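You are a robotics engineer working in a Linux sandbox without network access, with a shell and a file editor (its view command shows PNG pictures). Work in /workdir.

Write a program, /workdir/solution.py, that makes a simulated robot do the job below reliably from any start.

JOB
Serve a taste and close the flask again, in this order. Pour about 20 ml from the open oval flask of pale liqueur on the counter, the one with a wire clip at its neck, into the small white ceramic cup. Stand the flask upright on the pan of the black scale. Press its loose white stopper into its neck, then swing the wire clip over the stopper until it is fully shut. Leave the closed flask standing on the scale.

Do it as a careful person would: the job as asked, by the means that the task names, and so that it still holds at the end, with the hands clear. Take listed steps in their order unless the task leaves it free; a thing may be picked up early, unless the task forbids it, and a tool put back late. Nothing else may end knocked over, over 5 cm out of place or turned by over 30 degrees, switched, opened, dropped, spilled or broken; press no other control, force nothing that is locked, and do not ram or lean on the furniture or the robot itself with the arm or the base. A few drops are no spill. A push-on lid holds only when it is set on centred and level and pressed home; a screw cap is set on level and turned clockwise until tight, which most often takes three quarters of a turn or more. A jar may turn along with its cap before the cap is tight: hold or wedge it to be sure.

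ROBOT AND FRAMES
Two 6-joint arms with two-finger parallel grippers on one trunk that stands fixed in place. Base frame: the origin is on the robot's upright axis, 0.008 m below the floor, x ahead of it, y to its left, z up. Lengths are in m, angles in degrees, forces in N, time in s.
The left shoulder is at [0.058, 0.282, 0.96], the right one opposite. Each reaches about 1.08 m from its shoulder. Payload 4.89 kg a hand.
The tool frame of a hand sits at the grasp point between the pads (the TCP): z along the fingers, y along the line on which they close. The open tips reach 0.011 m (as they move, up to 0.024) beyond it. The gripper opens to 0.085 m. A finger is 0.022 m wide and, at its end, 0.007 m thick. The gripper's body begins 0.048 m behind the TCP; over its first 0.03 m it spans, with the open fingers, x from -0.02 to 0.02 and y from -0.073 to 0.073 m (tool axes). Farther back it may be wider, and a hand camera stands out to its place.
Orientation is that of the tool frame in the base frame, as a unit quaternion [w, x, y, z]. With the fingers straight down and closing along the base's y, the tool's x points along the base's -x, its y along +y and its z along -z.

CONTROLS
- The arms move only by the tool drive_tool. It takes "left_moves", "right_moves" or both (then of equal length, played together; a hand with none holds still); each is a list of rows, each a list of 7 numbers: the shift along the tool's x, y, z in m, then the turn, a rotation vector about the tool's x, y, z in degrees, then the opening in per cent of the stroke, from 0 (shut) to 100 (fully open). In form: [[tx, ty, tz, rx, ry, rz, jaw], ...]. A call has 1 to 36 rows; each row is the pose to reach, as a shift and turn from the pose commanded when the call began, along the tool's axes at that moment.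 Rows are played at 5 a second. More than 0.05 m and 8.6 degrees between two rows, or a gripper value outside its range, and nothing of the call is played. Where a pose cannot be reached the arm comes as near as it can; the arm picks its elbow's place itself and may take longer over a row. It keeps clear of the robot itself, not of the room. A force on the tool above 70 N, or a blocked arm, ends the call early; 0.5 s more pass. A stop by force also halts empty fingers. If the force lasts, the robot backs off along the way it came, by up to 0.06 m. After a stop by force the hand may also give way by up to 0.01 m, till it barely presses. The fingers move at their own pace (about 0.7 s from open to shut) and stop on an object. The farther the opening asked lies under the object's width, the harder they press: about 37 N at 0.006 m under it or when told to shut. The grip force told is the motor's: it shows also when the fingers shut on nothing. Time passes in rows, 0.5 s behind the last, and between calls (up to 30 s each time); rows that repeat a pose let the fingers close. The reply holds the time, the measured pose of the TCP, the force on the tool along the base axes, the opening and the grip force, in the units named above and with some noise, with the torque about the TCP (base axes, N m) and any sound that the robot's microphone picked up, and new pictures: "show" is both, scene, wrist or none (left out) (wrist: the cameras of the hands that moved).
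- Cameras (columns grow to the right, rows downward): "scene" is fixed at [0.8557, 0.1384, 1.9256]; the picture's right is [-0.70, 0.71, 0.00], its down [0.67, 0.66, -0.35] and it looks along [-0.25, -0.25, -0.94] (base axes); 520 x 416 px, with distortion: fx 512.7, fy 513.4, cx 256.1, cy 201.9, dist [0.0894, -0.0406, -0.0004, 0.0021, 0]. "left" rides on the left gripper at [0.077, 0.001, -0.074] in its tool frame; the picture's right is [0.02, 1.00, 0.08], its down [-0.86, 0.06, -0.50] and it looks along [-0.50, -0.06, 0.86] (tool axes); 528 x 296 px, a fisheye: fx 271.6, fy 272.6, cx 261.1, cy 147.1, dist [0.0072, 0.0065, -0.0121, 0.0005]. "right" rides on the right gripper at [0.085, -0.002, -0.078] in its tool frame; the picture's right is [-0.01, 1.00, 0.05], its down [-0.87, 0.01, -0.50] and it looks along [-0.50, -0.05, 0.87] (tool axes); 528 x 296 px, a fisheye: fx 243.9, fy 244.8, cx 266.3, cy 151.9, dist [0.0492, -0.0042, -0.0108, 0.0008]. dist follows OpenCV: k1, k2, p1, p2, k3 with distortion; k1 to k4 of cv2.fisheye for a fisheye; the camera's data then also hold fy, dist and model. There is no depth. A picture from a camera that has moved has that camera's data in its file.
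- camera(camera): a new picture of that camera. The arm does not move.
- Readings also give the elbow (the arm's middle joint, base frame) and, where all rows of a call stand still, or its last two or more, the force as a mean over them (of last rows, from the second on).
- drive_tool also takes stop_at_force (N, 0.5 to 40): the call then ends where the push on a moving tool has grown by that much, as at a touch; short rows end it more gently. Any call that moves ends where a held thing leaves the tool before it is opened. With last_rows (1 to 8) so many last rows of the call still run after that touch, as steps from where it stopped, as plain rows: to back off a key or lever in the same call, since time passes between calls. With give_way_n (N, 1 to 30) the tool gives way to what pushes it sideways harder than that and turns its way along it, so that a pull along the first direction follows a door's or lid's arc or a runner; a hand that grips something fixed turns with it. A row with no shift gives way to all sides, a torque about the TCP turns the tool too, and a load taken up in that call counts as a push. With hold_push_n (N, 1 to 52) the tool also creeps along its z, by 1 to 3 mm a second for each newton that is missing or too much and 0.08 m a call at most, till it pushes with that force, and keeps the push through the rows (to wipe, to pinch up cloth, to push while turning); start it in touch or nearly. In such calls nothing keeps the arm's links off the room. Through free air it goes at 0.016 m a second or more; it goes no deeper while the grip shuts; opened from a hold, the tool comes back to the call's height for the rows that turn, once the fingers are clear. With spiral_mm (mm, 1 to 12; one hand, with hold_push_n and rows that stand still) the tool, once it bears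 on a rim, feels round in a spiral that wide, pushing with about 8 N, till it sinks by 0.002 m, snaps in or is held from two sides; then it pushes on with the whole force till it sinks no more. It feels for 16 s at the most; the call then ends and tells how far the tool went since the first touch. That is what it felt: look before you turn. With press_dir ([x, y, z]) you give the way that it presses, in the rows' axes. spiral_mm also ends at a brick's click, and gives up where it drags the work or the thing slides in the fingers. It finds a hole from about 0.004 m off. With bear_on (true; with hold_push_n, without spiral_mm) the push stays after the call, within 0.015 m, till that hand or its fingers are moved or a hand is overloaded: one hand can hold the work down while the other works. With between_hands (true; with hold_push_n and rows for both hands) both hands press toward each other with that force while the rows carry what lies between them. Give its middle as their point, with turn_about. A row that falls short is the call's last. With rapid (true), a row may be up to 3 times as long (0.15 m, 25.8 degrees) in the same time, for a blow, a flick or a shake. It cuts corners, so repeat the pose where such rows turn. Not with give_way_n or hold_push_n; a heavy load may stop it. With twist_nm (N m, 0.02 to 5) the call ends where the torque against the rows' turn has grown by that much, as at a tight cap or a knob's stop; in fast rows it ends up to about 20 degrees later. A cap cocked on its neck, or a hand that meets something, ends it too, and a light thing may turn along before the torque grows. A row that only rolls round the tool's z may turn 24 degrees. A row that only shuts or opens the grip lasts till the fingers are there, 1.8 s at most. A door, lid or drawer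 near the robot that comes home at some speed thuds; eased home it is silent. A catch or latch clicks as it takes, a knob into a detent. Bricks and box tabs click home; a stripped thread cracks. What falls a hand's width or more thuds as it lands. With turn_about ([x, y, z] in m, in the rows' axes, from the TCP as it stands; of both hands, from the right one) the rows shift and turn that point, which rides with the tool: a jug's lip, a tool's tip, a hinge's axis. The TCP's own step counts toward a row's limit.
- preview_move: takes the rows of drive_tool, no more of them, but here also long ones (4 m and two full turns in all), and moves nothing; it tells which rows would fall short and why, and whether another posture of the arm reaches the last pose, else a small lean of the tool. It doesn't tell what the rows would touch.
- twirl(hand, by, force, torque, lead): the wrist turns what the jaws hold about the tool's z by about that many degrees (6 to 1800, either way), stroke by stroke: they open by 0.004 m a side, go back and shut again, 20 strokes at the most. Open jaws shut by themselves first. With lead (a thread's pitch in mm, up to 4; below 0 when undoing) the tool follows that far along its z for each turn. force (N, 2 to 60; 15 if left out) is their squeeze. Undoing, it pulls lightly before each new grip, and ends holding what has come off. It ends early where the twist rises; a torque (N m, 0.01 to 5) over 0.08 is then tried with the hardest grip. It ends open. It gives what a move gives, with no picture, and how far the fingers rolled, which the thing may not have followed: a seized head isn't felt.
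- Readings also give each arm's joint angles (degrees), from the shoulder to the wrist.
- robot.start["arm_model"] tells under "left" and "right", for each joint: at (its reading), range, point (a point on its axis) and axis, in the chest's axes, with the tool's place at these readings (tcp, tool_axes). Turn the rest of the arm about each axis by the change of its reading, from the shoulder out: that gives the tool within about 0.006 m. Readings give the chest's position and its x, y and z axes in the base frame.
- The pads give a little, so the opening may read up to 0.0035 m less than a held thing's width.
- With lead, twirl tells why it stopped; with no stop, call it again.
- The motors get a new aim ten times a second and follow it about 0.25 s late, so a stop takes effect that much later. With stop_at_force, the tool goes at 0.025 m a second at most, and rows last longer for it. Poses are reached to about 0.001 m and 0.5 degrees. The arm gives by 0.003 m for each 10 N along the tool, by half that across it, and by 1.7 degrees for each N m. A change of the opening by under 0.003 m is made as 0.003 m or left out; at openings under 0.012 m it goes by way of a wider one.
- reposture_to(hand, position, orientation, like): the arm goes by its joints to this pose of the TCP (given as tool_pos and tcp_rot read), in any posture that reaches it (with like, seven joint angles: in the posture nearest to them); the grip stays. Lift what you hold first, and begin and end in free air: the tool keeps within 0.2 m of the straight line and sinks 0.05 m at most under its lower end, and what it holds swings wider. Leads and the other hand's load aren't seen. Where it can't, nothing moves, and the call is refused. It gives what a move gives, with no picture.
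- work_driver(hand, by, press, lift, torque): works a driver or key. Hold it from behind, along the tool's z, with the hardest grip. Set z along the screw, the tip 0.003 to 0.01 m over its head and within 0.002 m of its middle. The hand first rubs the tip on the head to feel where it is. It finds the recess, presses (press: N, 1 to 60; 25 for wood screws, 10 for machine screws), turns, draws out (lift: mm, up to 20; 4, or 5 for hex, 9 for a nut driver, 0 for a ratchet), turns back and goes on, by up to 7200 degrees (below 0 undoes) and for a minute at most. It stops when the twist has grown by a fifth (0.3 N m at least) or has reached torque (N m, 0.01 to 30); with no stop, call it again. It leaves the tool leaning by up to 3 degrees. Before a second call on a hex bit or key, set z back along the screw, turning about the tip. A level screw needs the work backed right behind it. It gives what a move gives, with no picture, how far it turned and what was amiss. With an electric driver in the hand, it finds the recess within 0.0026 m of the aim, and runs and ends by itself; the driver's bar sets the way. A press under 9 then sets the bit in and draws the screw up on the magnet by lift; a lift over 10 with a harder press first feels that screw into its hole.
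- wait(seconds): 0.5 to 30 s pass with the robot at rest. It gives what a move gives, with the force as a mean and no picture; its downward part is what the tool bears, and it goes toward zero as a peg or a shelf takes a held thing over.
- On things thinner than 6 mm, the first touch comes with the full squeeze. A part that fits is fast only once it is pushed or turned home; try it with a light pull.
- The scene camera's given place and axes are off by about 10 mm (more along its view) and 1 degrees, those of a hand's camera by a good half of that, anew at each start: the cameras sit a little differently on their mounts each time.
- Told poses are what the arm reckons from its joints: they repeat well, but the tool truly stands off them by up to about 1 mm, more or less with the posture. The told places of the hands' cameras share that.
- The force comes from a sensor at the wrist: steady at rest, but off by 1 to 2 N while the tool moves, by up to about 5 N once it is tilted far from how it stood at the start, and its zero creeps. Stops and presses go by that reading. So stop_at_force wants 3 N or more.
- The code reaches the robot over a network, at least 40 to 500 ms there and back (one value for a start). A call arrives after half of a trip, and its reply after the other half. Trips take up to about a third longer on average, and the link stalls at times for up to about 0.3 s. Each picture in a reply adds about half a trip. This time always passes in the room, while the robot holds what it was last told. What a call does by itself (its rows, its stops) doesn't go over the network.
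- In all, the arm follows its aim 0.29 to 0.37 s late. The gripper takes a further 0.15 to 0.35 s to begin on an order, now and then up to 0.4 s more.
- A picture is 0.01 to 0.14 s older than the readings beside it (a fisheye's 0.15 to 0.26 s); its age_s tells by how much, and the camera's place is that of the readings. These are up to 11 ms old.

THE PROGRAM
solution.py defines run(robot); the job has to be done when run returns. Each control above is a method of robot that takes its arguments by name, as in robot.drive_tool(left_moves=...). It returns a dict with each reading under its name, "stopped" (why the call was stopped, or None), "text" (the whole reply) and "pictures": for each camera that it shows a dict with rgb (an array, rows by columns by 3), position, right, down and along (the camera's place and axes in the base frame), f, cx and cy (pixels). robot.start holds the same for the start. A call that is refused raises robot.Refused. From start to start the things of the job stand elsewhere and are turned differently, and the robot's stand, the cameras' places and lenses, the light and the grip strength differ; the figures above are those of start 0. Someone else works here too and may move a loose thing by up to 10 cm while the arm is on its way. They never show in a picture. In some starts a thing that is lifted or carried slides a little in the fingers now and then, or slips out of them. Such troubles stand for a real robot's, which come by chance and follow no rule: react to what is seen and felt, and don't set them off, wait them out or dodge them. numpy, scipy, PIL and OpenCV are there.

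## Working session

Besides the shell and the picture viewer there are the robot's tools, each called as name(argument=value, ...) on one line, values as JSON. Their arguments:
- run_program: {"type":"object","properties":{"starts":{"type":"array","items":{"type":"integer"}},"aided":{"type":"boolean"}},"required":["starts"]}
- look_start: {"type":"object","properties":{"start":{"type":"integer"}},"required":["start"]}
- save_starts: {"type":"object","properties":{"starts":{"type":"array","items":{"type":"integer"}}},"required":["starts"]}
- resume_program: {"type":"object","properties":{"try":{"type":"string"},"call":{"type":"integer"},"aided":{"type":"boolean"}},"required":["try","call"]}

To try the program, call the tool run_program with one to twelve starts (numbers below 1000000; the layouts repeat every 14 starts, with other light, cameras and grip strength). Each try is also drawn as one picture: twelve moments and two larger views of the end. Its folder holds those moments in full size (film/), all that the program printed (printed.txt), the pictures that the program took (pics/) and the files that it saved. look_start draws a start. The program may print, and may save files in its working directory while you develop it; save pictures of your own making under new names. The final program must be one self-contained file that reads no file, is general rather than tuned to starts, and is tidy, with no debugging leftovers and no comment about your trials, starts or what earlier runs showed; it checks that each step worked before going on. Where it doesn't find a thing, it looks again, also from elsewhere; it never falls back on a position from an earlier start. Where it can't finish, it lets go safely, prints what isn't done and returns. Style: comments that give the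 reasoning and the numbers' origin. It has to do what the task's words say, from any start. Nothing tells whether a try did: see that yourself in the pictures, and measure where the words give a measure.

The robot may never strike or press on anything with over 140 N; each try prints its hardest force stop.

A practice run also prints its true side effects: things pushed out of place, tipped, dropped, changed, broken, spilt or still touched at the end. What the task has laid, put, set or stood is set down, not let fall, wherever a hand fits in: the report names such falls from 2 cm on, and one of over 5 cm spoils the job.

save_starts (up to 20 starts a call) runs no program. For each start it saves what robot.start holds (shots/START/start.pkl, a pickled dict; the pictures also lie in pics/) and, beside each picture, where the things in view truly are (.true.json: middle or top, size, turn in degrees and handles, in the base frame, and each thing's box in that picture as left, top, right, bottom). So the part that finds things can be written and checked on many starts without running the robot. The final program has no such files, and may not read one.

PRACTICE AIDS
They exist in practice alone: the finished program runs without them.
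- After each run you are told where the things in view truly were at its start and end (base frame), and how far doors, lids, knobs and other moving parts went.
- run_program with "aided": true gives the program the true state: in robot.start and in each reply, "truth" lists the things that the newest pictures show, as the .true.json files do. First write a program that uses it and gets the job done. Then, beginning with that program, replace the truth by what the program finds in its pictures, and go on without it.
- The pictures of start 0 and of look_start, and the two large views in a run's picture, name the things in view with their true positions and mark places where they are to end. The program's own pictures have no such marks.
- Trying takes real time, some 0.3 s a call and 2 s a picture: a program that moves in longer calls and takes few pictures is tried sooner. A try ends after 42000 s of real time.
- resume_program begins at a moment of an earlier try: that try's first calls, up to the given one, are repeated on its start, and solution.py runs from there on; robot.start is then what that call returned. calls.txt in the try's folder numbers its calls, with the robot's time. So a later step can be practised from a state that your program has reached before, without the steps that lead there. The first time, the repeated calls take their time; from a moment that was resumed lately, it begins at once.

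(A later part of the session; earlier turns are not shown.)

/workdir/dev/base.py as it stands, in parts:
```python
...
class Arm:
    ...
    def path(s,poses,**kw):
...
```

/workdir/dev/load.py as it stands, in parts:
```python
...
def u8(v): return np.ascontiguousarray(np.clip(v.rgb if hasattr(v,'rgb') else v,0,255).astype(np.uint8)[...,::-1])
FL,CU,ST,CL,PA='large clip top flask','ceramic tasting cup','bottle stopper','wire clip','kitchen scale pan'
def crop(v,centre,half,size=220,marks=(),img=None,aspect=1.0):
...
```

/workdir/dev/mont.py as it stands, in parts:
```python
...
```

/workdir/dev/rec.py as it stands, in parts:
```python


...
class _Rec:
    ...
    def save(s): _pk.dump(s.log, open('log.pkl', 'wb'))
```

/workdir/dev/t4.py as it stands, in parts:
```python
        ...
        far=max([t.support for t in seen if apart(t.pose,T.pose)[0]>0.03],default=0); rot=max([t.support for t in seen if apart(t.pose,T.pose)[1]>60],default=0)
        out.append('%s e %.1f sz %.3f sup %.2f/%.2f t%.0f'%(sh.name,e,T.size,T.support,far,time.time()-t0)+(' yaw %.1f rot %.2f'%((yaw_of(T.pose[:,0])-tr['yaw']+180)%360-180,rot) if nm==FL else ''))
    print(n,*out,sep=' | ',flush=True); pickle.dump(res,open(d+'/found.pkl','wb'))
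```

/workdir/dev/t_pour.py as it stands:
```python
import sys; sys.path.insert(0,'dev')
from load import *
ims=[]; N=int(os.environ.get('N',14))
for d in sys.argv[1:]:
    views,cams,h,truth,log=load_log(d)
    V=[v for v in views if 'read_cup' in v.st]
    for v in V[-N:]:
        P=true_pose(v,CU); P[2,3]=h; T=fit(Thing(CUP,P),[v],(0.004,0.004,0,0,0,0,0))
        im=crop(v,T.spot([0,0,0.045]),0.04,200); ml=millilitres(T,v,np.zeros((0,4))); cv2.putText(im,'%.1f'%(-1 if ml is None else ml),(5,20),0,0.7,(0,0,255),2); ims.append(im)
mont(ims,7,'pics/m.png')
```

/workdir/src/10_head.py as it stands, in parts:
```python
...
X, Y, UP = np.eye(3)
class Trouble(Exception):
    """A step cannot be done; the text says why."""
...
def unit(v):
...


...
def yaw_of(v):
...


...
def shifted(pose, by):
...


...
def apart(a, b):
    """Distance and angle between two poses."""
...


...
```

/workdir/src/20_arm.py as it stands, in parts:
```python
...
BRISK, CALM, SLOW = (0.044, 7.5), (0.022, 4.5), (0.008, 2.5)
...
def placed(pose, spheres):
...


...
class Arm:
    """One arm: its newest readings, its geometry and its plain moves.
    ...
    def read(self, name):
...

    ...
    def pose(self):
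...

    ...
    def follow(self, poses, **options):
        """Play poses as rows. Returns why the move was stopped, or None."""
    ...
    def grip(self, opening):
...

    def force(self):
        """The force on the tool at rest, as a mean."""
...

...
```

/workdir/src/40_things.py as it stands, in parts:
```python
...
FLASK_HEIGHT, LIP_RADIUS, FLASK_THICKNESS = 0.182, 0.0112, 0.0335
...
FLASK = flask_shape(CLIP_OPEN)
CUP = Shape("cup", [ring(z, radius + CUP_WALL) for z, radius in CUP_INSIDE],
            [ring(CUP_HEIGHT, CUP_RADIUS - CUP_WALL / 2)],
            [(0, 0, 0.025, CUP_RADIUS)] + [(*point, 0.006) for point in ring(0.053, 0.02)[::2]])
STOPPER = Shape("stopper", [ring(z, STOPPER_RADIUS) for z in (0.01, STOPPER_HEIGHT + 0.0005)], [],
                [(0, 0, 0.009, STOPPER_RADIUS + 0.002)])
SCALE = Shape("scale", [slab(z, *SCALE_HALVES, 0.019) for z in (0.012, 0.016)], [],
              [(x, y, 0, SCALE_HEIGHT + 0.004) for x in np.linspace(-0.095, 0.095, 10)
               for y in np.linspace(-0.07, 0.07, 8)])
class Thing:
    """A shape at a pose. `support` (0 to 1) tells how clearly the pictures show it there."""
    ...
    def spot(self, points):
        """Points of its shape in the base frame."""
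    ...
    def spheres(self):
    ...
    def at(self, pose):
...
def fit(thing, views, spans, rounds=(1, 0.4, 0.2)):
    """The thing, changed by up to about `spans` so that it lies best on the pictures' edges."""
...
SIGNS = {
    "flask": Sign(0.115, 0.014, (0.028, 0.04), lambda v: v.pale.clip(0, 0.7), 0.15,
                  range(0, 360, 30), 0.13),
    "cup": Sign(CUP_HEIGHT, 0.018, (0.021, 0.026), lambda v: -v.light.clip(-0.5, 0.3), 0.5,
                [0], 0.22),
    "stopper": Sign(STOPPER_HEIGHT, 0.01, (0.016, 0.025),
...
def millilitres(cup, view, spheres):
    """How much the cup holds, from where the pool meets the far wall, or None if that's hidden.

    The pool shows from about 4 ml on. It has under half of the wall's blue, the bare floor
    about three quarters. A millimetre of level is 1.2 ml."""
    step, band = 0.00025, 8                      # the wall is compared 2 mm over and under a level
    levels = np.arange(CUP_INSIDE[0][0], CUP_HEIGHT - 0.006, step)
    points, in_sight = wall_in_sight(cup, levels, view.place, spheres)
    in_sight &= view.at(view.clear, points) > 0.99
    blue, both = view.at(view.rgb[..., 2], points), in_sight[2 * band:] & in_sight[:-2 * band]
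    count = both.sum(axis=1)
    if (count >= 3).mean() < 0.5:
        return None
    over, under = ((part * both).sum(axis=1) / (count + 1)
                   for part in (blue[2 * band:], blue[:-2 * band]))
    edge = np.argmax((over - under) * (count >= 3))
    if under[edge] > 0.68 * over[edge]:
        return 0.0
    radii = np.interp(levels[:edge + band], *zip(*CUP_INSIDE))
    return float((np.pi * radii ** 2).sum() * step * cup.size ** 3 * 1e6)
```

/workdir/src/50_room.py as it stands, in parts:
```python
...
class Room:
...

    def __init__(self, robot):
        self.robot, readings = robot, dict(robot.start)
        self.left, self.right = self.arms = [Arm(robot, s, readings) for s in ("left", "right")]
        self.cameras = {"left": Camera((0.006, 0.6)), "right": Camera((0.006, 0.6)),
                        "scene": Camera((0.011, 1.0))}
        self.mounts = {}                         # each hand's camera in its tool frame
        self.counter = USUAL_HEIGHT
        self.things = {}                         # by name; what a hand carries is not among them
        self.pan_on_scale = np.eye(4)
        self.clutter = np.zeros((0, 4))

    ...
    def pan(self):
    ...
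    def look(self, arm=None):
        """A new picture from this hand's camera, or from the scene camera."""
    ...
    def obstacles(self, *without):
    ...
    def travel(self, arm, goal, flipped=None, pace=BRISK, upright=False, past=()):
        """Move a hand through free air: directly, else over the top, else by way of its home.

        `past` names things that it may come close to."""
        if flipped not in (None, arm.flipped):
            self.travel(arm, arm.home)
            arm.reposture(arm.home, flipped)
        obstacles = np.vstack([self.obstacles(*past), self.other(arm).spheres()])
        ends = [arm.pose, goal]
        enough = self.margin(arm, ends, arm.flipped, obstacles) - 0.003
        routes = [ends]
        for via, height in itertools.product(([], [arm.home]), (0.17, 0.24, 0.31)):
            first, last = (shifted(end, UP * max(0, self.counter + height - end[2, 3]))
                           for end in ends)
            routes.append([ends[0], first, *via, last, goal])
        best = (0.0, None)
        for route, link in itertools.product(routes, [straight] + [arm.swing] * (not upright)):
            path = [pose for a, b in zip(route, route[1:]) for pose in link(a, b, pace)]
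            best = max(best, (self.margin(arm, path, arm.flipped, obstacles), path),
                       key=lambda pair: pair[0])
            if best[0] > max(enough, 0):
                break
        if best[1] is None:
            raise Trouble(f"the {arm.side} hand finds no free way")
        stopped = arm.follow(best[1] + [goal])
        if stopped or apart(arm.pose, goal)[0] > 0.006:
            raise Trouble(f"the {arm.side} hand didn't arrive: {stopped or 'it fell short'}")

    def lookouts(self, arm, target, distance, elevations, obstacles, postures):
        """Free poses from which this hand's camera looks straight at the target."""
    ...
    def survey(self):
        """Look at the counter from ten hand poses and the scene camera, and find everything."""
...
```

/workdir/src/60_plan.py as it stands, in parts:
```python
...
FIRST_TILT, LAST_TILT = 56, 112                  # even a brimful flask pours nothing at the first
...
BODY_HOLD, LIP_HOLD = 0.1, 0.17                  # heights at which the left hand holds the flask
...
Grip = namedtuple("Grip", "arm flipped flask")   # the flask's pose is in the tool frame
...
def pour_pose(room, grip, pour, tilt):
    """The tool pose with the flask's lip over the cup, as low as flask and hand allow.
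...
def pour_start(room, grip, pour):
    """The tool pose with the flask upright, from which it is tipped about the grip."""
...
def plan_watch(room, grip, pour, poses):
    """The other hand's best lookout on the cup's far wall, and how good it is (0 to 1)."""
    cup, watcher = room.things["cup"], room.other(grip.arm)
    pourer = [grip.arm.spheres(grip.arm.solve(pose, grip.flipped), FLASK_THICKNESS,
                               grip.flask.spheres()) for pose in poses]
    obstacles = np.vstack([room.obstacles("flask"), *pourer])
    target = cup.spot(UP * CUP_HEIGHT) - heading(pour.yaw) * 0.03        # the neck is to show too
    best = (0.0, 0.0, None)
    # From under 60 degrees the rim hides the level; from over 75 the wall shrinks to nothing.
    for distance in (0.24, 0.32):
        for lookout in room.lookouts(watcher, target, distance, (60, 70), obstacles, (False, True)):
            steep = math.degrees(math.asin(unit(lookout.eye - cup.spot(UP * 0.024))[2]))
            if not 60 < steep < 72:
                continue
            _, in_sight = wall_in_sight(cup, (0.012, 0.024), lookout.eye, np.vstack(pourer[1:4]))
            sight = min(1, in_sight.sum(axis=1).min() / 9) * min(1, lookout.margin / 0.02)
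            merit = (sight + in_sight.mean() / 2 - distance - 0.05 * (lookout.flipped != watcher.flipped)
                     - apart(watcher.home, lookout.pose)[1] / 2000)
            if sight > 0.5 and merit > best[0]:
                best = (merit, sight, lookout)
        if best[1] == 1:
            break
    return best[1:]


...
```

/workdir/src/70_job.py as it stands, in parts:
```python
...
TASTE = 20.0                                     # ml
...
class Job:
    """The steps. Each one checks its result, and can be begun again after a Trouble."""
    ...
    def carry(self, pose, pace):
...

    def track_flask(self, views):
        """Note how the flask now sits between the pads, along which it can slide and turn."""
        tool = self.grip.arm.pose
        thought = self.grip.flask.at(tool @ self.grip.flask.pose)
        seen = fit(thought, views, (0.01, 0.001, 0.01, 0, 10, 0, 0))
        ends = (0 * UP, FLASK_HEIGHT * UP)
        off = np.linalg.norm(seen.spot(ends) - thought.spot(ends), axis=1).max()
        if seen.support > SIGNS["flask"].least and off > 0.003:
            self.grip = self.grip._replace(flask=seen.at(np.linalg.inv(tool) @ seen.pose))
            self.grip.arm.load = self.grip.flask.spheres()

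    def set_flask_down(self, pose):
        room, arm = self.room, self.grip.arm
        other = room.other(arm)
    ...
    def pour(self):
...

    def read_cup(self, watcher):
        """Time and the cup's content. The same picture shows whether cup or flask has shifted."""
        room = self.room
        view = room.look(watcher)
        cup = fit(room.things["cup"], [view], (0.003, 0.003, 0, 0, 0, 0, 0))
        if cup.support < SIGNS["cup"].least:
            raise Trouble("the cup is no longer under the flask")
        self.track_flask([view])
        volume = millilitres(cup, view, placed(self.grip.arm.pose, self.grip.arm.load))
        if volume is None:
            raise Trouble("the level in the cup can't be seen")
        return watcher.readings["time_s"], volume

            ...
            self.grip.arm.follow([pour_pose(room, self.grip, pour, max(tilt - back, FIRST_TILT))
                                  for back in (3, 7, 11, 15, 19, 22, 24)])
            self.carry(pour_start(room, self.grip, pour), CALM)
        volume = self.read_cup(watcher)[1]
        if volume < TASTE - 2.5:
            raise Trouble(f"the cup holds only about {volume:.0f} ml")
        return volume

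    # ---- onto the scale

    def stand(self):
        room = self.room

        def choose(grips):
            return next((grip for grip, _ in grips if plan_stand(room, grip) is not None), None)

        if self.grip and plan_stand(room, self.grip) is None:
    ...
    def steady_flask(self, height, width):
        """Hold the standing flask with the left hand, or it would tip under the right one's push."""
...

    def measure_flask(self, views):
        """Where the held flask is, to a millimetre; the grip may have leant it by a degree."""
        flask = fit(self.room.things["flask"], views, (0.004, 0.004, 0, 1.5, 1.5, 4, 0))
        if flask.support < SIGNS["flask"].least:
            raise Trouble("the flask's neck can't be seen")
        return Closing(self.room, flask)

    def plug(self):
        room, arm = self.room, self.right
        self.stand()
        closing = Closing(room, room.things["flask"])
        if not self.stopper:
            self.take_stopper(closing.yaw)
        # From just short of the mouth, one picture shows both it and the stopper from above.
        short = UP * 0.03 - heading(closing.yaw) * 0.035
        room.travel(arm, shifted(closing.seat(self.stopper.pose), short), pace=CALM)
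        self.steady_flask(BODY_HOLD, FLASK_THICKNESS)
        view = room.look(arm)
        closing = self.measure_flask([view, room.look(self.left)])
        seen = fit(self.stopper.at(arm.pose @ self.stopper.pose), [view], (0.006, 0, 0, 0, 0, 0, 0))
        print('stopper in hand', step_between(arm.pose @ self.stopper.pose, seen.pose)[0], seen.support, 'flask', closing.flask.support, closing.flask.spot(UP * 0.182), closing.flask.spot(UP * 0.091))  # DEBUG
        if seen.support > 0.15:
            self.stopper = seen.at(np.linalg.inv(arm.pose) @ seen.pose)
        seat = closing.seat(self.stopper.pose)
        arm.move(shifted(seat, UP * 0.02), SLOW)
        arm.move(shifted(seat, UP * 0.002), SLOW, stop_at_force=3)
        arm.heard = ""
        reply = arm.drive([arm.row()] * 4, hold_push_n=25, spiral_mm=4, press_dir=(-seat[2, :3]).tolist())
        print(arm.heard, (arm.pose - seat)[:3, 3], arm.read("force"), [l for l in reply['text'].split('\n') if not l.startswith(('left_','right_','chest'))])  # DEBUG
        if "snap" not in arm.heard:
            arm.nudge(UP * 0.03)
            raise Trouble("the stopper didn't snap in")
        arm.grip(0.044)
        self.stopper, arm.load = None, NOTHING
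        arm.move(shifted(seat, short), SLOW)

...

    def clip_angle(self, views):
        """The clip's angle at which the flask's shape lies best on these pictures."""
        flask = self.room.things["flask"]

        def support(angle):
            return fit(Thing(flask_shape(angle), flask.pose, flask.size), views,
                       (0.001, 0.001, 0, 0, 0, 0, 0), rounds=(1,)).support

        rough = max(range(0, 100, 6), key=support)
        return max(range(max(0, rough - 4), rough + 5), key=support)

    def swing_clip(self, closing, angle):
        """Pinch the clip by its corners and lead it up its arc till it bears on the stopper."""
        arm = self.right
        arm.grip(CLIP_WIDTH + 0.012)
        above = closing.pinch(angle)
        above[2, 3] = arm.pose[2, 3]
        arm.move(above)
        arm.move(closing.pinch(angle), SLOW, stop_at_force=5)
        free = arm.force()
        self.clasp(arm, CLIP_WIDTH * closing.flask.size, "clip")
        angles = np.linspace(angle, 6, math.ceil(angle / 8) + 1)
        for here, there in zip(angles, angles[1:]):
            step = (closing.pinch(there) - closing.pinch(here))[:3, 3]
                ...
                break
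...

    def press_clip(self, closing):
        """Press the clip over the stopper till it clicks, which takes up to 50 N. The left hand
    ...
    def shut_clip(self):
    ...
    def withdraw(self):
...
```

View /workdir/pics/m.png

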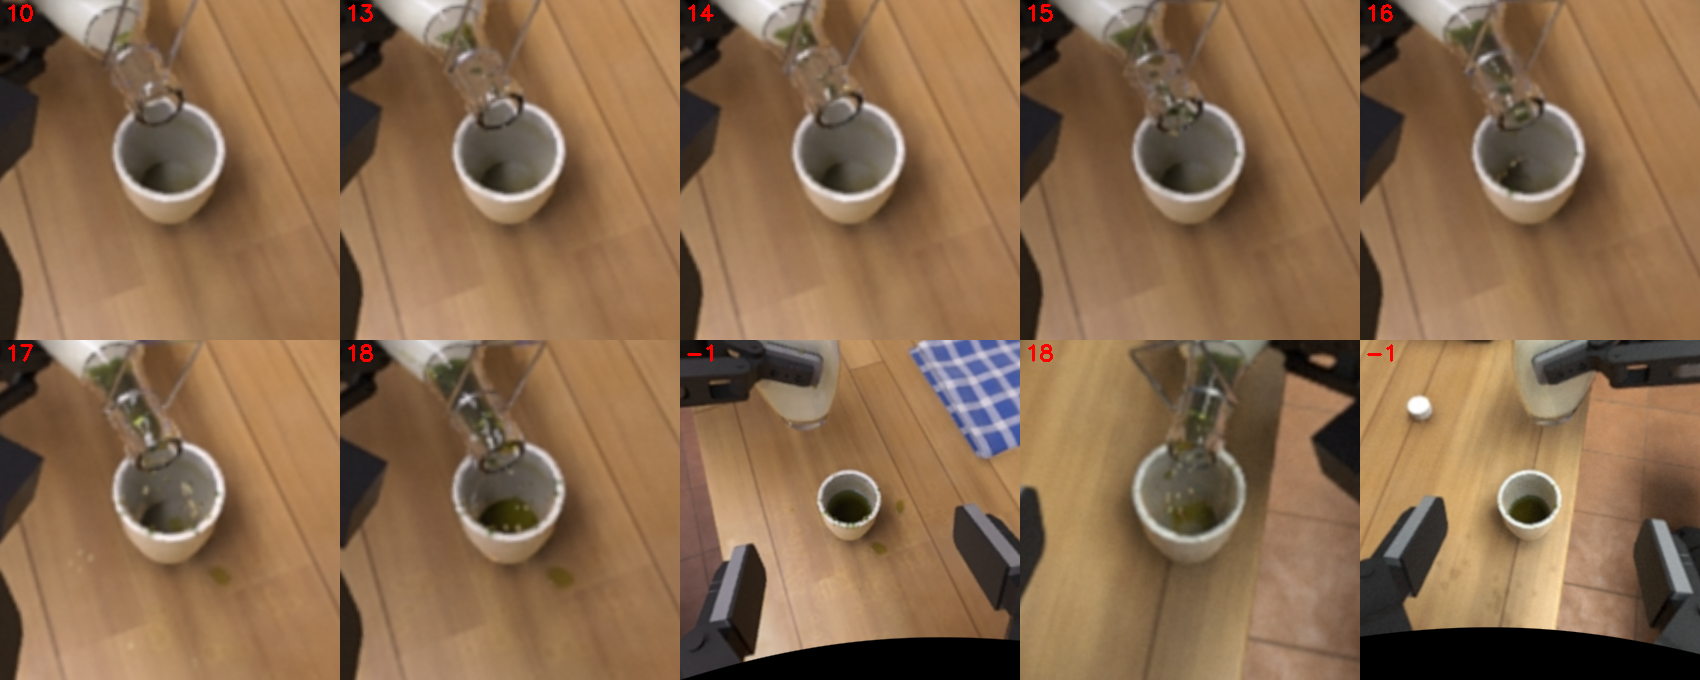

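```bash
cd /workdir && cat > dev/calls.py <<'E'
import sys; sys.path.insert(0,'dev')
from load import *
log=pickle.load(open(sys.argv[1]+'/log.pkl','rb')); a,b=int(sys.argv[2]),int(sys.argv[3]); rd={}
for k,(n,kw,r,st) in enumerate(log):
    rd.update(r)
    if a<=k<=b:
        sides=[s for s in('left','right') if s+'_moves' in kw or kw.get('hand')==s]; o=''
        for s in sides:
            A=Arm(None,s,rd); p=A.pose; o+=' %s n%d %s y%.0f p%.0f gap %.4f F%s'%(s[0],len(kw.get(s+'_moves',[])),np.round(p[:3,3],3),yaw_of(p[:,2]),-np.degrees(np.arcsin(p[2,2])),A.gap,A.read('force'))
        print(k,rd['time_s'],n[:5],kw.get('camera',''),'<'.join(x for x in st if x not in('drive','follow','run','<module>','main'))[:34],o,(r.get('stopped') or '')[:70],r.get('heard') or '')
E
python dev/calls.py runs/018_start5 104 157; python - <<'E'
import pickle
log=pickle.load(open('/workdir/runs/018_start5/log.pkl','rb'))
print(log[153][2]['text']); print(log[150][2].keys())
E
```

```text
104 145.5 drive  move<carry<fill_cup<pour  l n24 [0.695 0.4   0.98 ] y-15 p18 gap 0.0332 F[ 0.4  0.7 -2.7]  
105 145.5 camer right look<read_cup<fill_cup<pour<_run_c   
106 151.4 drive  travel<set_flask_down<stand  r n24 [ 0.478 -0.32   1.198] y25 p25 gap 0.0852 F[-0.3  1.7  0.8]  
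107 159.4 drive  travel<set_flask_down<stand  l n36 [ 0.84  -0.079  1.028] y-33 p17 gap 0.0332 F[ 0.2  1.  -2.6]  
108 162.8 drive  travel<set_flask_down<stand  l n13 [ 0.86  -0.141  0.996] y-35 p17 gap 0.0332 F[ 0.3  0.6 -2.1]  
109 162.8 camer scene look<look_round<set_flask_down<sta   
110 166.3 drive  travel<look_round<set_flask_down<s  r n13 [ 0.808 -0.318  1.146] y61 p23 gap 0.0852 F[-2.6  2.1  0.6]  
111 166.3 camer right look<look_round<set_flask_down<sta   
112 169.9 drive  travel<look_round<set_flask_down<s  r n14 [ 0.684 -0.171  1.154] y22 p25 gap 0.0852 F[-0.7  1.1  0.6]  
113 169.9 camer right look<look_round<set_flask_down<sta   
114 169.9 camer left look<set_flask_down<stand<_run_cod   
115 172.4 drive  move<carry<set_flask_down<stand  l n7 [ 0.86  -0.14   0.968] y-35 p19 gap 0.0332 F[-0.1  0.4 -1.9]  
116 176.7 drive  set_flask_down<stand<_run_code  l n29 [ 0.86  -0.14   0.953] y-35 p19 gap 0.0332 F[0.  0.8 0.5] stopped in row 18 (left hand): the force on the tool changed by as muc 
117 178.8 drive  grip<set_flask_down<stand<_run_cod  l n3 [ 0.86  -0.14   0.953] y-35 p19 gap 0.0388 F[-0.3  1.2  0.2]  
118 180.7 drive  grip<set_flask_down<stand<_run_cod  l n3 [ 0.86  -0.14   0.953] y-35 p19 gap 0.0700 F[-0.1  1.1  0.2]  
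119 182.8 drive  move<set_flask_down<stand  l n7 [ 0.798 -0.096  0.979] y-35 p19 gap 0.0700 F[0.5 0.3 0.7]  
120 182.8 camer right look<confirm<set_flask_down<stand<   
121 182.8 camer scene look<confirm<set_flask_down<stand<   
122 186.2 drive  travel<set_flask_down<stand  r n11 [ 0.48  -0.319  1.2  ] y25 p25 gap 0.0852 F[-0.4  1.3  0.5]  
123 191.3 drive  travel<set_flask_down<stand  l n22 [0.481 0.319 1.201] y-25 p25 gap 0.0700 F[0.  0.9 0.8]  
124 193.2 drive  grip<take_stopper<plug<_run_code  r n3 [ 0.48  -0.319  1.2  ] y25 p25 gap 0.0440 F[-0.2  1.6  0.3]  
125 201.2 drive  travel<take_stopper<plug  r n36 [ 0.633 -0.297  1.217] y27 p43 gap 0.0440 F[-0.7  0.6  1.3]  
126 209.1 drive  travel<take_stopper<plug  r n36 [ 0.823 -0.025  1.05 ] y4 p60 gap 0.0440 F[ 0.2 -0.5  1.1]  
127 213.2 drive  travel<take_stopper<plug  r n17 [0.824 0.01  0.952] y-0 p60 gap 0.0440 F[ 1.  -0.5  1.2]  
128 213.2 camer right look<confirm<take_stopper<plug<_ru   
129 213.2 camer scene look<confirm<take_stopper<plug<_ru   
130 215.2 drive  move<take_stopper<plug  r n4 [0.845 0.011 0.916] y0 p60 gap 0.0440 F[ 0.5 -0.1  1.5]  
131 215.2 camer right look<confirm<take_stopper<plug<_ru   
132 215.2 camer scene look<confirm<take_stopper<plug<_ru   
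133 217.8 drive  move<take_stopper<plug  r n7 [0.86 0.01 0.89] y0 p60 gap 0.0440 F[0.8 0.  1.4]  
134 219.4 drive  grip<clasp<take_stopper<plug  r n3 [0.86 0.01 0.89] y0 p60 gap 0.0332 F[ 0.7 -0.1  1.3]  
135 221.3 drive  grip<clasp<take_stopper<plug  r n3 [0.86 0.01 0.89] y0 p60 gap 0.0232 F[0.9 0.1 1.3]  
136 223.8 drive  move<nudge<take_stopper<plug  r n9 [0.86  0.01  0.931] y0 p60 gap 0.0232 F[ 0.8 -0.1  0.2]  
137 232.1 drive  travel<plug<_run_code  r n36 [ 0.857 -0.033  1.124] y5 p60 gap 0.0232 F[ 0.4 -0.2  0.7]  
138 240.0 drive  travel<plug<_run_code  r n36 [ 0.768 -0.222  1.225] y22 p53 gap 0.0232 F[0.1 0.  0.7]  
139 247.9 drive  travel<plug<_run_code  r n36 [ 0.575 -0.324  1.246] y27 p36 gap 0.0232 F[0.3 0.5 1.2]  
140 255.8 drive  travel<plug<_run_code  r n36 [ 0.483 -0.32   1.203] y25 p25 gap 0.0232 F[-0.2  1.4  1.3]  
141 263.7 drive  travel<plug<_run_code  r n36 [ 0.722 -0.282  1.222] y42 p47 gap 0.0232 F[-0.9 -0.3  0.8]  
142 268.6 drive  travel<plug<_run_code  r n21 [ 0.837 -0.17   1.12 ] y54 p60 gap 0.0232 F[-0.8 -0.3  1. ]  
143 270.1 drive  grip<steady_flask<plug<_run_code  l n3 [0.481 0.32  1.202] y-25 p25 gap 0.0600 F[0.1 0.5 0.3]  
144 275.0 drive  travel<steady_flask<plug  l n21 [ 0.786 -0.086  0.977] y-35 p-0 gap 0.0600 F[-0.5  0.6  0.1]  
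145 275.0 camer left look<confirm<steady_flask<plug<_ru   
146 275.0 camer scene look<confirm<steady_flask<plug<_ru   
147 277.4 drive  move<steady_flask<plug  l n7 [ 0.849 -0.134  0.975] y-33 p0 gap 0.0600 F[-0.2  0.2  0. ]  
148 279.1 drive  grip<clasp<steady_flask<plug  l n3 [ 0.849 -0.134  0.975] y-33 p0 gap 0.0428 F[0.3 0.4 0.2]  
149 280.8 drive  grip<clasp<steady_flask<plug  l n3 [ 0.849 -0.134  0.975] y-33 p-0 gap 0.0328 F[0.3 0.  0.3]  
150 280.8 camer right look<plug<_run_code<_run_module_as   
151 280.8 camer left look<plug<_run_code<_run_module_as   
152 283.4 drive  move<plug<_run_code  r n8 [ 0.858 -0.144  1.109] y56 p60 gap 0.0232 F[-0.8 -0.4  0.7]  
153 285.2 drive  move<plug<_run_code  r n5 [ 0.858 -0.145  1.092] y56 p60 gap 0.0232 F[-0.5 -0.5  0.4]  
154 290.4 drive  plug<_run_code<_run_module_as_main  r n4 [ 0.858 -0.143  1.079] y56 p58 gap 0.0228 F[-1.1  0.2  1.6] stopped in row 4 (right hand): it sank and bears again, or is held fro snap
155 292.1 drive  grip<plug<_run_code<_run_module_as  r n3 [ 0.858 -0.143  1.079] y56 p58 gap 0.0436 F[-1.3 -0.2  0.7]  
156 295.3 drive  move<plug<_run_code  r n12 [ 0.838 -0.174  1.12 ] y56 p60 gap 0.0436 F[-0.6  0.3  0.1]  
157 295.3 camer right look<shut_clip<_run_code<_run_modu   
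time_s: 285.2
left_tool_pos: [0.8489, -0.1335, 0.9752]
left_tcp_rot: [0.201, 0.679, -0.198, 0.678]
left_force: [0.0, 0.1, 0.4]
left_ft_torque: [-0.06, 0.02, -0.01]
left_finger_gap: 0.0328
left_grip_force: 36.7
left_joint angles: [25.1, 53.6, 0.0, 56.9, 20.5, -82.4, 0.3]
left_elbow: [0.367, 0.2681, 1.2121]
right_tool_pos: [0.8582, -0.1448, 1.0924]
right_tcp_rot: [-0.121, 0.853, 0.454, 0.228]
right_force: [-0.5, -0.5, 0.4]
right_ft_torque: [0.0, -0.07, -0.02]
right_finger_gap: 0.0232
right_grip_force: 35.8
right_joint angles: [3.2, 36.7, 0.0, 57.8, 113.7, 66.6, 131.2]
right_elbow: [0.3131, -0.3989, 1.3009]
right joints allow a turn about the tool's z of: [40.0, -300.0]
chest position: [-0.0, -0.0, 0.9601]
chest axes: [[1.0, 0.0, 0.0], [0.0, 1.0, 0.0], [0.0, 0.0, 1.0]]
dict_keys(['stopped', 'text', 'taken', 'truth', 'pictures'])
```

```bash
cd /workdir && sed -n '150,156p' runs/018_start5/calls.txt | cut -c1-150; cat >> dev/rec.py <<'E'
import traceback, os
_FL,_CU,_ST='large clip top flask','ceramic tasting cup','bottle stopper'
def _err(robot,thing):
    nm={'flask':_FL,'cup':_CU,'stopper':_ST}.get(thing.shape.name); t=robot.truth.get(nm)
    if not t: return ''
    c=thing.spot(UP*t['size'][2]/2); tilt=math.degrees(math.acos(min(1,thing.pose[2,2])))
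    return 'err %s tilt %.1f/%s'%(np.round((c-t['centre'])*1000,1),tilt,t['tilt'])+(' yaw %.1f'%((yaw_of(thing.pose[:,0])-t['yaw']+180)%360-180) if nm==_FL and tilt<30 else '')
def _state(job):
    T=lambda t:t and (t.shape.name,t.pose,t.size)
    r=job.room
    return dict(cams={k:c.__dict__ for k,c in r.cameras.items()},room={k:getattr(r,k) for k in('mounts','counter','pan_on_scale','clutter')},things={k:T(t) for k,t in r.things.items()},
        taken={k:T(t) for k,t in job.taken.items()},stopper=T(job.stopper),grip=job.grip and (job.grip.arm.side,job.grip.flipped,T(job.grip.flask)),arms=[(a.opening,a.load) for a in r.arms])
def _restore(job,d,k):
    S=_pk.load(open(f'/workdir/{d}/state{k}.pkl','rb')); r=job.room
    T=lambda t:t and Thing({s.name:s for s in(FLASK,CUP,STOPPER,SCALE)}[t[0]],*t[1:])
    for k,c in r.cameras.items(): c.__dict__.update(S['cams'][k])
    r.__dict__.update(S['room']); r.things={k:T(t) for k,t in S['things'].items()}; job.taken={k:T(t) for k,t in S['taken'].items()}; job.stopper=T(S['stopper'])
    if S['grip']: job.grip=Grip(getattr(r,S['grip'][0]),S['grip'][1],T(S['grip'][2]))
    for a,(o,l) in zip(r.arms,S['arms']): a.opening,a.load=o,l
    r.left.force()
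_LOG=[]
def _dbg(*a): _LOG.append(' '.join(str(x) for x in a))
def _hook(robot,jobs):
    def wrap(cls,name,after=None,before=None):
        f=getattr(cls,name)
        def g(self,*a,**k):
            if before: before(self,*a)
            try: r=f(self,*a,**k)
            except Exception as e:
                _dbg(len(robot.log)-1,name,'RAISED',repr(e)); raise
            if after: after(self,r,*a)
            return r
        g.__name__=name; setattr(cls,name,g)
    n=lambda:len(robot.log)-1
    wrap(Room,'confirm',lambda s,r,name,*a:_dbg(n(),'confirm',name,r,'sup %.2f'%s.things[name].support,_err(robot,s.things[name])))
    wrap(Job,'track_flask',lambda s,r,*a:_dbg(n(),'track',r,np.round(s.grip.flask.pose[:3,3]*1000,1),_err(robot,s.grip.flask.at(s.grip.arm.pose@s.grip.flask.pose))))
    wrap(Job,'measure_flask',lambda s,r,*a:_dbg(n(),'measure sup %.2f'%r.flask.support,_err(robot,r.flask)))
    wrap(Job,'clip_angle',lambda s,r,*a:_dbg(n(),'clip',r,robot.truth.get('wire clip',{}).get('now')))
    wrap(Job,'read_cup',lambda s,r,*a:_dbg(n(),'cup',r,'tilt %.1f'%math.degrees(math.acos(min(1,(s.grip.arm.pose@s.grip.flask.pose)[2,2])))))
    wrap(Room,'survey',lambda s,r:_pk.dump(({k:c.__dict__ for k,c in s.cameras.items()},s.counter),open('cal.pkl','wb')))
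    wrap(Job,'__init__',lambda s,r,*a:jobs.append(s))
    for st in('pour','stand','plug','shut_clip','press_clip','swing_clip','insert','fill_cup'):
        if hasattr(Job,st): wrap(Job,st,before=lambda s,*a,st=st:(_dbg(n(),'STEP',st),_pk.dump(_state(s),open(f'state{n()}.pkl','wb'))))
def _main(robot,body):
    robot=_Rec(robot); _hook(robot,[])
    try: body(robot)
    except Exception: print(traceback.format_exc()[-700:])
    finally: robot.save(); open('debug.txt','w').write('\n'.join(_LOG)+'\n')
E
python - <<'E'
s=open('/workdir/src/50_room.py').read()
a=s.index('        enough = self.margin(arm, ends'); b=s.index('        if best[1] is None:\n            raise Trouble(f"the {arm.side} hand finds')
s=s[:a]+'''        enough = min(0.018, self.margin(arm, ends, arm.flipped, obstacles) - 0.002)
        routes = [ends]
        for via, height in itertools.product(([], [arm.home]), (0.12, 0.18, 0.24, 0.31)):
            first, last = (shifted(end, UP * max(0, self.counter + height - end[2, 3]))
                           for end in ends)
            routes.append([ends[0], first, *via, last, goal])
        best = (-1.0, None)
        for route, link in itertools.product(routes, [straight] + [arm.swing] * (not upright)):
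            path = [pose for a, b in zip(route, route[1:]) for pose in link(a, b, pace)]
            margin = self.margin(arm, path, arm.flipped, obstacles)
            if margin > 0:                       # a detour of a metre has to gain 4 mm
                best = max(best, (margin - len(path) * pace[0] / 400, path), key=lambda pair: pair[0])
            if margin > max(enough, 0):
                break
'''+s[b:]
open('/workdir/src/50_room.py','w').write(s)

s=open('/workdir/src/60_plan.py').read()
s=s.replace("for distance in (0.24, 0.32):","for distance in (0.19, 0.24, 0.32):").replace("target, distance, (60, 70), obstacles","target, distance, (52, 60, 68), obstacles")
open('/workdir/src/60_plan.py','w').write(s)

s=open('/workdir/src/40_things.py').read()
a=s.index('    blue, both = view.at'); b=s.index('    radii = np.interp(levels[:edge')
s=s[:a]+'''    colour = view.at(view.rgb[..., 0] + view.rgb[..., 2], points)
    hidden = ~(in_sight[2 * band:] & in_sight[:-2 * band])
    enough = (~hidden).sum(axis=1) >= 4
    if enough.mean() < 0.4:
        return None
    over, under = np.ma.array(colour[2 * band:], mask=hidden), colour[:-2 * band]
    # Medians round the wall, since the stream and its splashes hide parts of it.
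    fall = np.ma.median(over - under, axis=1).filled(0) * enough
    edge = np.argmax(ndimage.gaussian_filter1d(fall, 3))
    if fall[edge] < 0.25 * np.ma.median(over[edge]):
        return 0.0
'''+s[b:]
open('/workdir/src/40_things.py','w').write(s)

s=open('/workdir/src/70_job.py').read()
s=s.replace('''            self.grip.arm.load = self.grip.flask.spheres()
''','''            self.grip.arm.load = self.grip.flask.spheres()
            return True
        return False
''')
a=s.index('    def read_cup'); b=s.index('    # ---- onto the scale')
s=s[:a]+'''    def read_cup(self, view):
        cup = fit(self.room.things["cup"], [view], (0.003, 0.003, 0, 0, 0, 0, 0))
        if cup.support < SIGNS["cup"].least:
            raise Trouble("the cup is no longer under the flask")
        volume = millilitres(cup, view, placed(self.grip.arm.pose, self.grip.arm.load))
        if volume is None:
            raise Trouble("the level in the cup can't be seen")
        return volume

    def fill_cup(self, pour, watcher):
        """Tip the flask in small steps, each time letting the thin stream run out.

        Near level, a degree gives up to 9 ml, most of it within 3 s; at 70 degrees only 2 ml."""
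        room, tilt, volume = self.room, FIRST_TILT, 0.0
        self.track_flask([room.look(watcher), room.look(self.grip.arm), room.look()])
        try:
            while volume < TASTE - 0.7 and tilt < LAST_TILT:
                self.carry(pour_pose(room, self.grip, pour, tilt), CALM)
                room.robot.wait(seconds=2.0 if volume else 0.5)
                view = room.look(watcher)
                if self.track_flask([view]):
                    tilt -= 1.5                  # its tilt is now known less well
                before, volume = volume, self.read_cup(view) or volume
                if not volume:
                    tilt += np.interp(tilt, (64, 80), (4, 0.8))
                elif volume - before < 1.2:
                    tilt += np.clip((TASTE - volume) / 14, 0.12, 0.5)
        finally:
            # The lip stays over the cup till the last drop is in.
            self.grip.arm.follow([pour_pose(room, self.grip, pour, max(tilt - back, FIRST_TILT))
                                  for back in (3, 7, 11, 15, 19, 22, 24)])
            self.carry(pour_start(room, self.grip, pour), CALM)
        volume = self.read_cup(room.look(watcher))
        if volume < TASTE - 2.5:
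            raise Trouble(f"the cup holds only about {volume:.0f} ml")
        return volume

'''+s[b:]
s=s.replace('''        self.steady_flask(BODY_HOLD, FLASK_THICKNESS)
        view = room.look(arm)
''','''        self.steady_flask(BODY_HOLD, FLASK_THICKNESS)
        self.insert(short)

    def insert(self, short):
        room, arm = self.room, self.right
        view = room.look(arm)
''')
import re
s=re.sub(r"print\((.*)\)  # DEBUG",r"_dbg(\1)  # DEBUG",s)
s=re.sub(r".*_dbg\('clip angle'.*\n","",s)
open('/workdir/src/70_job.py','w').write(s)
E
cat > dev/x_weigh.py <<'E'
def _weigh(job):
    room=job.room; arm=room.right; sc=room.things['scale']
    disp=sc.spot(np.array([-np.sign(room.pan_on_scale[0,3])*0.085,0,0.018]))
    L=[l for l in room.lookouts(arm,disp,0.25,(45,),np.vstack([room.obstacles(),room.left.spheres()]),[arm.flipped]) if l.margin>0.02]
    l=min(L,key=lambda l:l.eye[0]+apart(arm.pose,l.pose)[1]/1000); room.travel(arm,l.pose); v=room.look(arm)
    g=np.stack(np.meshgrid(np.linspace(0.025,-0.025,50),np.linspace(0.045,-0.045,90),indexing='ij'),-1); ax=unit(room.pan[:3,3]-sc.spot(UP*0.018))
    cv2.imwrite('w%03d.png'%len(room.robot.log),v.at(v.rgb,disp+g[...,:1]*ax+g[...,1:]*np.cross(UP,ax))[...,::-1]); room.travel(arm,arm.home)
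def _body(robot):
    job=Job(robot); job.room.survey(); job.stand(); _weigh(job); job.pour(); job.stand(); _weigh(job); job.plug(); job.shut_clip(); job.withdraw()
def run(robot): _main(robot,_body)
E
dev/build.sh dev/x_weigh.py; sed -i 's/; ims.append(im)/; ims.append(im); print("%.1f"%(-1 if ml is None else ml),end=" ")/' dev/t_pour.py; N=20 python dev/t_pour.py runs/018_start0 runs/018_start5
```

```text
150 280.9 s camera
151 281.0 s camera
152 283.4 s drive_tool
153 285.2 s drive_tool
154 290.4 s drive_tool
155 292.1 s drive_tool
156 295.3 s drive_tool
1531 solution.py
0.0 0.0 0.0 0.0 0.0 0.0 0.0 0.0 0.0 0.0 0.0 0.0 5.0 10.1 11.8 12.3 13.7 13.4 15.7 17.1 0.0 0.0 0.0 0.0 0.0 0.0 0.0 2.5 7.3 7.8 8.0 9.4 14.0 14.5 14.2 14.0 19.5 20.7 25.4 26.3 
```

run_program(starts=[15,16,18,21], aided=true)

```text
start 15: the program ran to its end; ended at 485 s after 251 calls; force stops 0; side effects: something was spilt; the hand isn't clear of stock clip clip; picture: runs/019_start15/film.png
truly, at the start (base frame, m): large clip top flask middle [0.665, 0.025, 0.942], turned -28.0 degrees; ceramic tasting cup middle [0.849, 0.042, 0.88], turned 112.0 degrees; kitchen scale pan top [0.885, -0.254, 0.869], turned -73.0 degrees; wire clip middle [0.653, 0.002, 1.009], turned to 85.0 degrees (shut 0.0, open 85.0)
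truly, at the end (base frame, m): large clip top flask middle [0.873, -0.245, 0.96], turned 4.0 degrees; ceramic tasting cup middle [0.849, 0.042, 0.88], turned 112.0 degrees; wire clip middle [0.875, -0.27, 1.027], turned to 85.0 degrees (shut 0.0, open 85.0); bottle stopper middle [0.873, -0.245, 1.053], turned -85.0 degrees; kitchen scale middle [0.867, -0.259, 0.86], turned -73.0 degrees; kitchen scale tare button middle [0.802, -0.337, 0.87], slid to -0.0 (shut 0.0, open 0.002); funnel middle [0.995, -0.402, 0.913], turned -18.0 degrees; screw cap middle [0.916, -0.536, 1.01], turned -76.0 degrees; empty refill bottle middle [0.916, -0.536, 0.933], turned -76.0 degrees; certificate card middle [0.988, 0.027, 0.851], its own corners [[0.947, 0.089, 0.851], [0.954, -0.038, 0.851], [1.03, -0.034, 0.851], [1.023, 0.093, 0.851]], 100% lying open; ink pad middle [1.15, -0.077, 0.859], turned -98.0 degrees; measuring jug middle [1.137, -0.451, 0.923], turned 73.0 degrees; screw cap middle [0.941, -0.662, 1.01], turned -91.0 degrees; rubber stamp middle [1.122, 0.056, 0.89], turned -107.0 degrees; empty refill bottle middle [0.941, -0.662, 0.933], turned -91.0 degrees
truly, parts that move: wire clip turns from 0 (shut) to 85 (open) degrees: 85 at the start, 82.3 to 85 on the way, 85 at the end; top base unit drawer slides from 0 (shut) to 475 (open) mm: 0 at the start, 0 to 0 on the way, 0 at the end; kitchen scale tare button slides from 0 (shut) to 2 (open) mm: -0 at the start, -0 to -0 on the way, -0 at the end; second base unit drawer slides from 0 (shut) to 475 (open) mm: 0 at the start, 0 to 0 on the way, 0 at the end; second top base unit drawer slides from 0 (shut) to 475 (open) mm: 0 at the start, 0 to 0 on the way, 0 at the end; second second base unit drawer slides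 from 0 (shut) to 475 (open) mm: 0 at the start, 0 to 0 on the way, 0 at the end
[ WARN:0@186.946] global loadsave.cpp:1063 imwrite_ Unsupported depth image for selected encoder is fallbacked to CV_8U.
Poured about 19 ml.
                                                                                                            ~~~~~~~~~~~~~^^
  File "solution.py", line 1501, in g
    try: r=f(self,*a,**k)
           ~^^^^^^^^^^^^^
  File "solution.py", line 1442, in shut_clip
    self.steady_flask(LIP_HOLD, 2 * LIP_RADIUS)
    ~~~~~~~~~~~~~~~~~^^^^^^^^^^^^^^^^^^^^^^^^^^
  File "solution.py", line 1311, in steady_flask
    self.clasp(arm, width * room.things["flask"].size, "flask")
    ~~~~~~~~~~^^^^^^^^^^^^^^^^^^^^^^^^^^^^^^^^^^^^^^^^^^^^^^^^^
  File "solution.py", line 1141, in clasp
    raise Trouble(f"the fingers didn't get hold of the {name}")
<run_path>.Trouble: the fingers didn't get hold of the flask

start 16: the program ran to its end; ended at 1134 s after 715 calls; force stops 0; side effects: spilled 4 ml or g; stock clip is still touched; something was spilt; picture: runs/019_start16/film.png
truly, at the start (base frame, m): large clip top flask middle [0.811, -0.103, 0.949], turned -110.0 degrees; ceramic tasting cup middle [0.676, 0.021, 0.888], turned -44.0 degrees; kitchen scale pan top [0.796, -0.368, 0.876], turned -99.0 degrees; wire clip middle [0.786, -0.095, 1.017], turned to 85.0 degrees (shut 0.0, open 85.0)
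truly, at the end (base frame, m): large clip top flask middle [0.643, 0.107, 1.008], turned 177.0 degrees; ceramic tasting cup middle [0.676, 0.021, 0.888], turned -44.0 degrees; kitchen scale pan top [0.796, -0.368, 0.876], turned -99.0 degrees; wire clip middle [0.638, 0.132, 1.075], turned to 85.0 degrees (shut 0.0, open 85.0); bottle stopper middle [0.784, -0.177, 0.867], turned -74.0 degrees; certificate card middle [0.919, 0.039, 0.859], its own corners [[0.895, 0.11, 0.859], [0.868, -0.014, 0.859], [0.942, -0.031, 0.859], [0.97, 0.093, 0.859]], 100% lying open; certificate card middle [0.922, -0.102, 0.859], its own corners [[0.887, -0.037, 0.859], [0.882, -0.164, 0.859], [0.958, -0.167, 0.859], [0.963, -0.04, 0.859]], 100% lying open; tea towel middle [1.002, 0.243, 0.861], its own corners [[0.889, 0.341, 0.859], [0.887, 0.335, 0.861], [0.896, 0.334, 0.863], [0.898, 0.337, 0.864]], 27% lying open; rubber stamp middle [1.061, -0.092, 0.897], turned -73.0 degrees; limoncello tasting bottle middle [0.972, 0.382, 0.969], turned -63.0 degrees; screw cap middle [0.972, 0.382, 1.073], turned -63.0 degrees; kitchen scale middle [0.778, -0.365, 0.867], turned -99.0 degrees
truly, parts that move: wire clip turns from 0 (shut) to 85 (open) degrees: 85 at the start, 85 to 85 on the way, 85 at the end; kitchen scale tare button slides from 0 (shut) to 2 (open) mm: -0 at the start, -0 to -0 on the way, -0 at the end; top base unit drawer slides from 0 (shut) to 475 (open) mm: 0 at the start, 0 to 0 on the way, 0 at the end; second top base unit drawer slides from 0 (shut) to 475 (open) mm: 0 at the start, 0 to 0 on the way, 0 at the end; second second base unit drawer slides from 0 (shut) to 475 (open) mm: 0 at the start, 0 to 0 on the way, 0 at the end; second base unit drawer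 slides from 0 (shut) to 475 (open) mm: 0 at the start, 0 to 0 on the way, 0 at the end
[ WARN:0@222.141] global loadsave.cpp:1063 imwrite_ Unsupported depth image for selected encoder is fallbacked to CV_8U.
.room.survey(); job.stand(); _weigh(job); job.pour(); job.stand(); _weigh(job); job.plug(); job.shut_clip(); job.withdraw()
                                                                 ~~~~~~~~^^
  File "solution.py", line 1501, in g
    try: r=f(self,*a,**k)
           ~^^^^^^^^^^^^^
  File "solution.py", line 1207, in pour
    print(f"Poured about {self.fill_cup(pour, watcher):.0f} ml.")
                          ~~~~~~~~~~~~~^^^^^^^^^^^^^^^
  File "solution.py", line 1501, in g
    try: r=f(self,*a,**k)
           ~^^^^^^^^^^^^^
  File "solution.py", line 1245, in fill_cup
    raise Trouble(f"the cup holds only about {volume:.0f} ml")
<run_path>.Trouble: the cup holds only about 8 ml

start 18: the program ran to its end; ended at 87 s after 37 calls; force stops 0; side effects: stock clip is still touched; picture: runs/019_start18/film.png
truly, at the start (base frame, m): large clip top flask middle [0.856, -0.079, 0.941], turned 95.0 degrees; ceramic tasting cup middle [0.735, 0.159, 0.879], turned -97.0 degrees; kitchen scale pan top [0.825, -0.227, 0.868], turned -105.0 degrees; wire clip middle [0.882, -0.077, 1.008], turned to 85.0 degrees (shut 0.0, open 85.0)
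truly, at the end (base frame, m): large clip top flask middle [0.857, -0.079, 0.981], turned 95.0 degrees; ceramic tasting cup middle [0.735, 0.159, 0.879], turned -97.0 degrees; kitchen scale pan top [0.825, -0.227, 0.868], turned -105.0 degrees; wire clip middle [0.882, -0.077, 1.048], turned to 85.0 degrees (shut 0.0, open 85.0); bottle stopper middle [0.745, -0.026, 0.859], turned -67.0 degrees; certificate card middle [0.951, 0.02, 0.85], its own corners [[0.913, 0.084, 0.85], [0.913, -0.043, 0.85], [0.989, -0.043, 0.85], [0.989, 0.084, 0.85]], 100% lying open; kitchen scale middle [0.807, -0.222, 0.859], turned -105.0 degrees; kitchen scale tare button middle [0.71, -0.252, 0.869], slid to -0.0 (shut 0.0, open 0.002); ink pad middle [1.112, -0.112, 0.858], turned -87.0 degrees; certificate card middle [0.941, 0.161, 0.85], its own corners [[0.914, 0.23, 0.85], [0.892, 0.105, 0.85], [0.967, 0.092, 0.85], [0.989, 0.217, 0.85]], 100% lying open; rubber stamp middle [1.116, 0.037, 0.889], turned -70.0 degrees; box lid middle [1.119, 0.179, 0.947], turned -102.0 degrees; funnel middle [0.92, -0.443, 0.912], turned -47.0 degrees; gift box middle [1.119, 0.179, 0.898], turned -102.0 degrees; lemon sweets bag middle [1.244, -0.093, 0.949], turned -96.0 degrees; measuring jug middle [1.094, -0.389, 0.922], turned 52.0 degrees
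truly, parts that move: wire clip turns from 0 (shut) to 85 (open) degrees: 85 at the start, 85 to 85 on the way, 85 at the end; kitchen scale tare button slides from 0 (shut) to 2 (open) mm: -0 at the start, -0 to -0 on the way, -0 at the end; top base unit drawer slides from 0 (shut) to 475 (open) mm: 0 at the start, 0 to 0 on the way, 0 at the end
ip(); job.withdraw()
                                       ~~~~~~~~~^^
  File "solution.py", line 1501, in g
    try: r=f(self,*a,**k)
           ~^^^^^^^^^^^^^
  File "solution.py", line 1263, in stand
    self.set_flask_down(plan_stand(room, self.grip))
    ~~~~~~~~~~~~~~~~~~~^^^^^^^^^^^^^^^^^^^^^^^^^^^^^
  File "solution.py", line 1165, in set_flask_down
    room.travel(arm, shifted(holding(self.grip, pose), UP * 0.04), pace=CALM, upright=True)
    ~~~~~~~~~~~^^^^^^^^^^^^^^^^^^^^^^^^^^^^^^^^^^^^^^^^^^^^^^^^^^^^^^^^^^^^^^^^^^^^^^^^^^^^
  File "solution.py", line 801, in travel
    raise Trouble(f"the {arm.side} hand finds no free way")
<run_path>.Trouble: the right hand finds no free way

start 21: the program ran to its end; ended at 85 s after 37 calls; force stops 0; side effects: stock clip is still touched; picture: runs/019_start21/film.png
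truly, at the start (base frame, m): large clip top flask middle [0.67, 0.141, 0.947], turned -82.0 degrees; ceramic tasting cup middle [0.683, 0.26, 0.885], turned 57.0 degrees; kitchen scale pan top [0.874, -0.194, 0.874], turned -74.0 degrees; wire clip middle [0.644, 0.138, 1.014], turned to 85.0 degrees (shut 0.0, open 85.0)
truly, at the end (base frame, m): large clip top flask middle [0.671, 0.142, 0.986], turned -82.0 degrees; ceramic tasting cup middle [0.683, 0.26, 0.885], turned 57.0 degrees; kitchen scale pan top [0.874, -0.194, 0.874], turned -74.0 degrees; wire clip middle [0.646, 0.139, 1.054], turned to 85.0 degrees (shut 0.0, open 85.0); bottle stopper middle [0.867, -0.042, 0.864], turned -143.0 degrees; certificate card middle [0.958, 0.213, 0.856], its own corners [[0.923, 0.278, 0.856], [0.917, 0.151, 0.856], [0.993, 0.148, 0.856], [0.999, 0.274, 0.856]], 100% lying open; certificate card middle [0.986, 0.074, 0.856], its own corners [[0.94, 0.132, 0.856], [0.956, 0.006, 0.856], [1.032, 0.016, 0.856], [1.016, 0.142, 0.856]], 100% lying open; kitchen scale middle [0.856, -0.199, 0.865], turned -74.0 degrees; kitchen scale tare button middle [0.789, -0.276, 0.875], slid to -0.0 (shut 0.0, open 0.002)
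truly, parts that move: wire clip turns from 0 (shut) to 85 (open) degrees: 85 at the start, 85 to 85 on the way, 85 at the end; top base unit drawer slides from 0 (shut) to 475 (open) mm: 0 at the start, 0 to 0 on the way, 0 at the end; kitchen scale tare button slides from 0 (shut) to 2 (open) mm: -0 at the start, -0 to -0 on the way, -0 at the end; second base unit drawer slides from 0 (shut) to 475 (open) mm: 0 at the start, 0 to 0 on the way, 0 at the end
ip(); job.withdraw()
                                       ~~~~~~~~~^^
  File "solution.py", line 1501, in g
    try: r=f(self,*a,**k)
           ~^^^^^^^^^^^^^
  File "solution.py", line 1263, in stand
    self.set_flask_down(plan_stand(room, self.grip))
    ~~~~~~~~~~~~~~~~~~~^^^^^^^^^^^^^^^^^^^^^^^^^^^^^
  File "solution.py", line 1165, in set_flask_down
    room.travel(arm, shifted(holding(self.grip, pose), UP * 0.04), pace=CALM, upright=True)
    ~~~~~~~~~~~^^^^^^^^^^^^^^^^^^^^^^^^^^^^^^^^^^^^^^^^^^^^^^^^^^^^^^^^^^^^^^^^^^^^^^^^^^^^
  File "solution.py", line 801, in travel
    raise Trouble(f"the {arm.side} hand finds no free way")
<run_path>.Trouble: the right hand finds no free way
```

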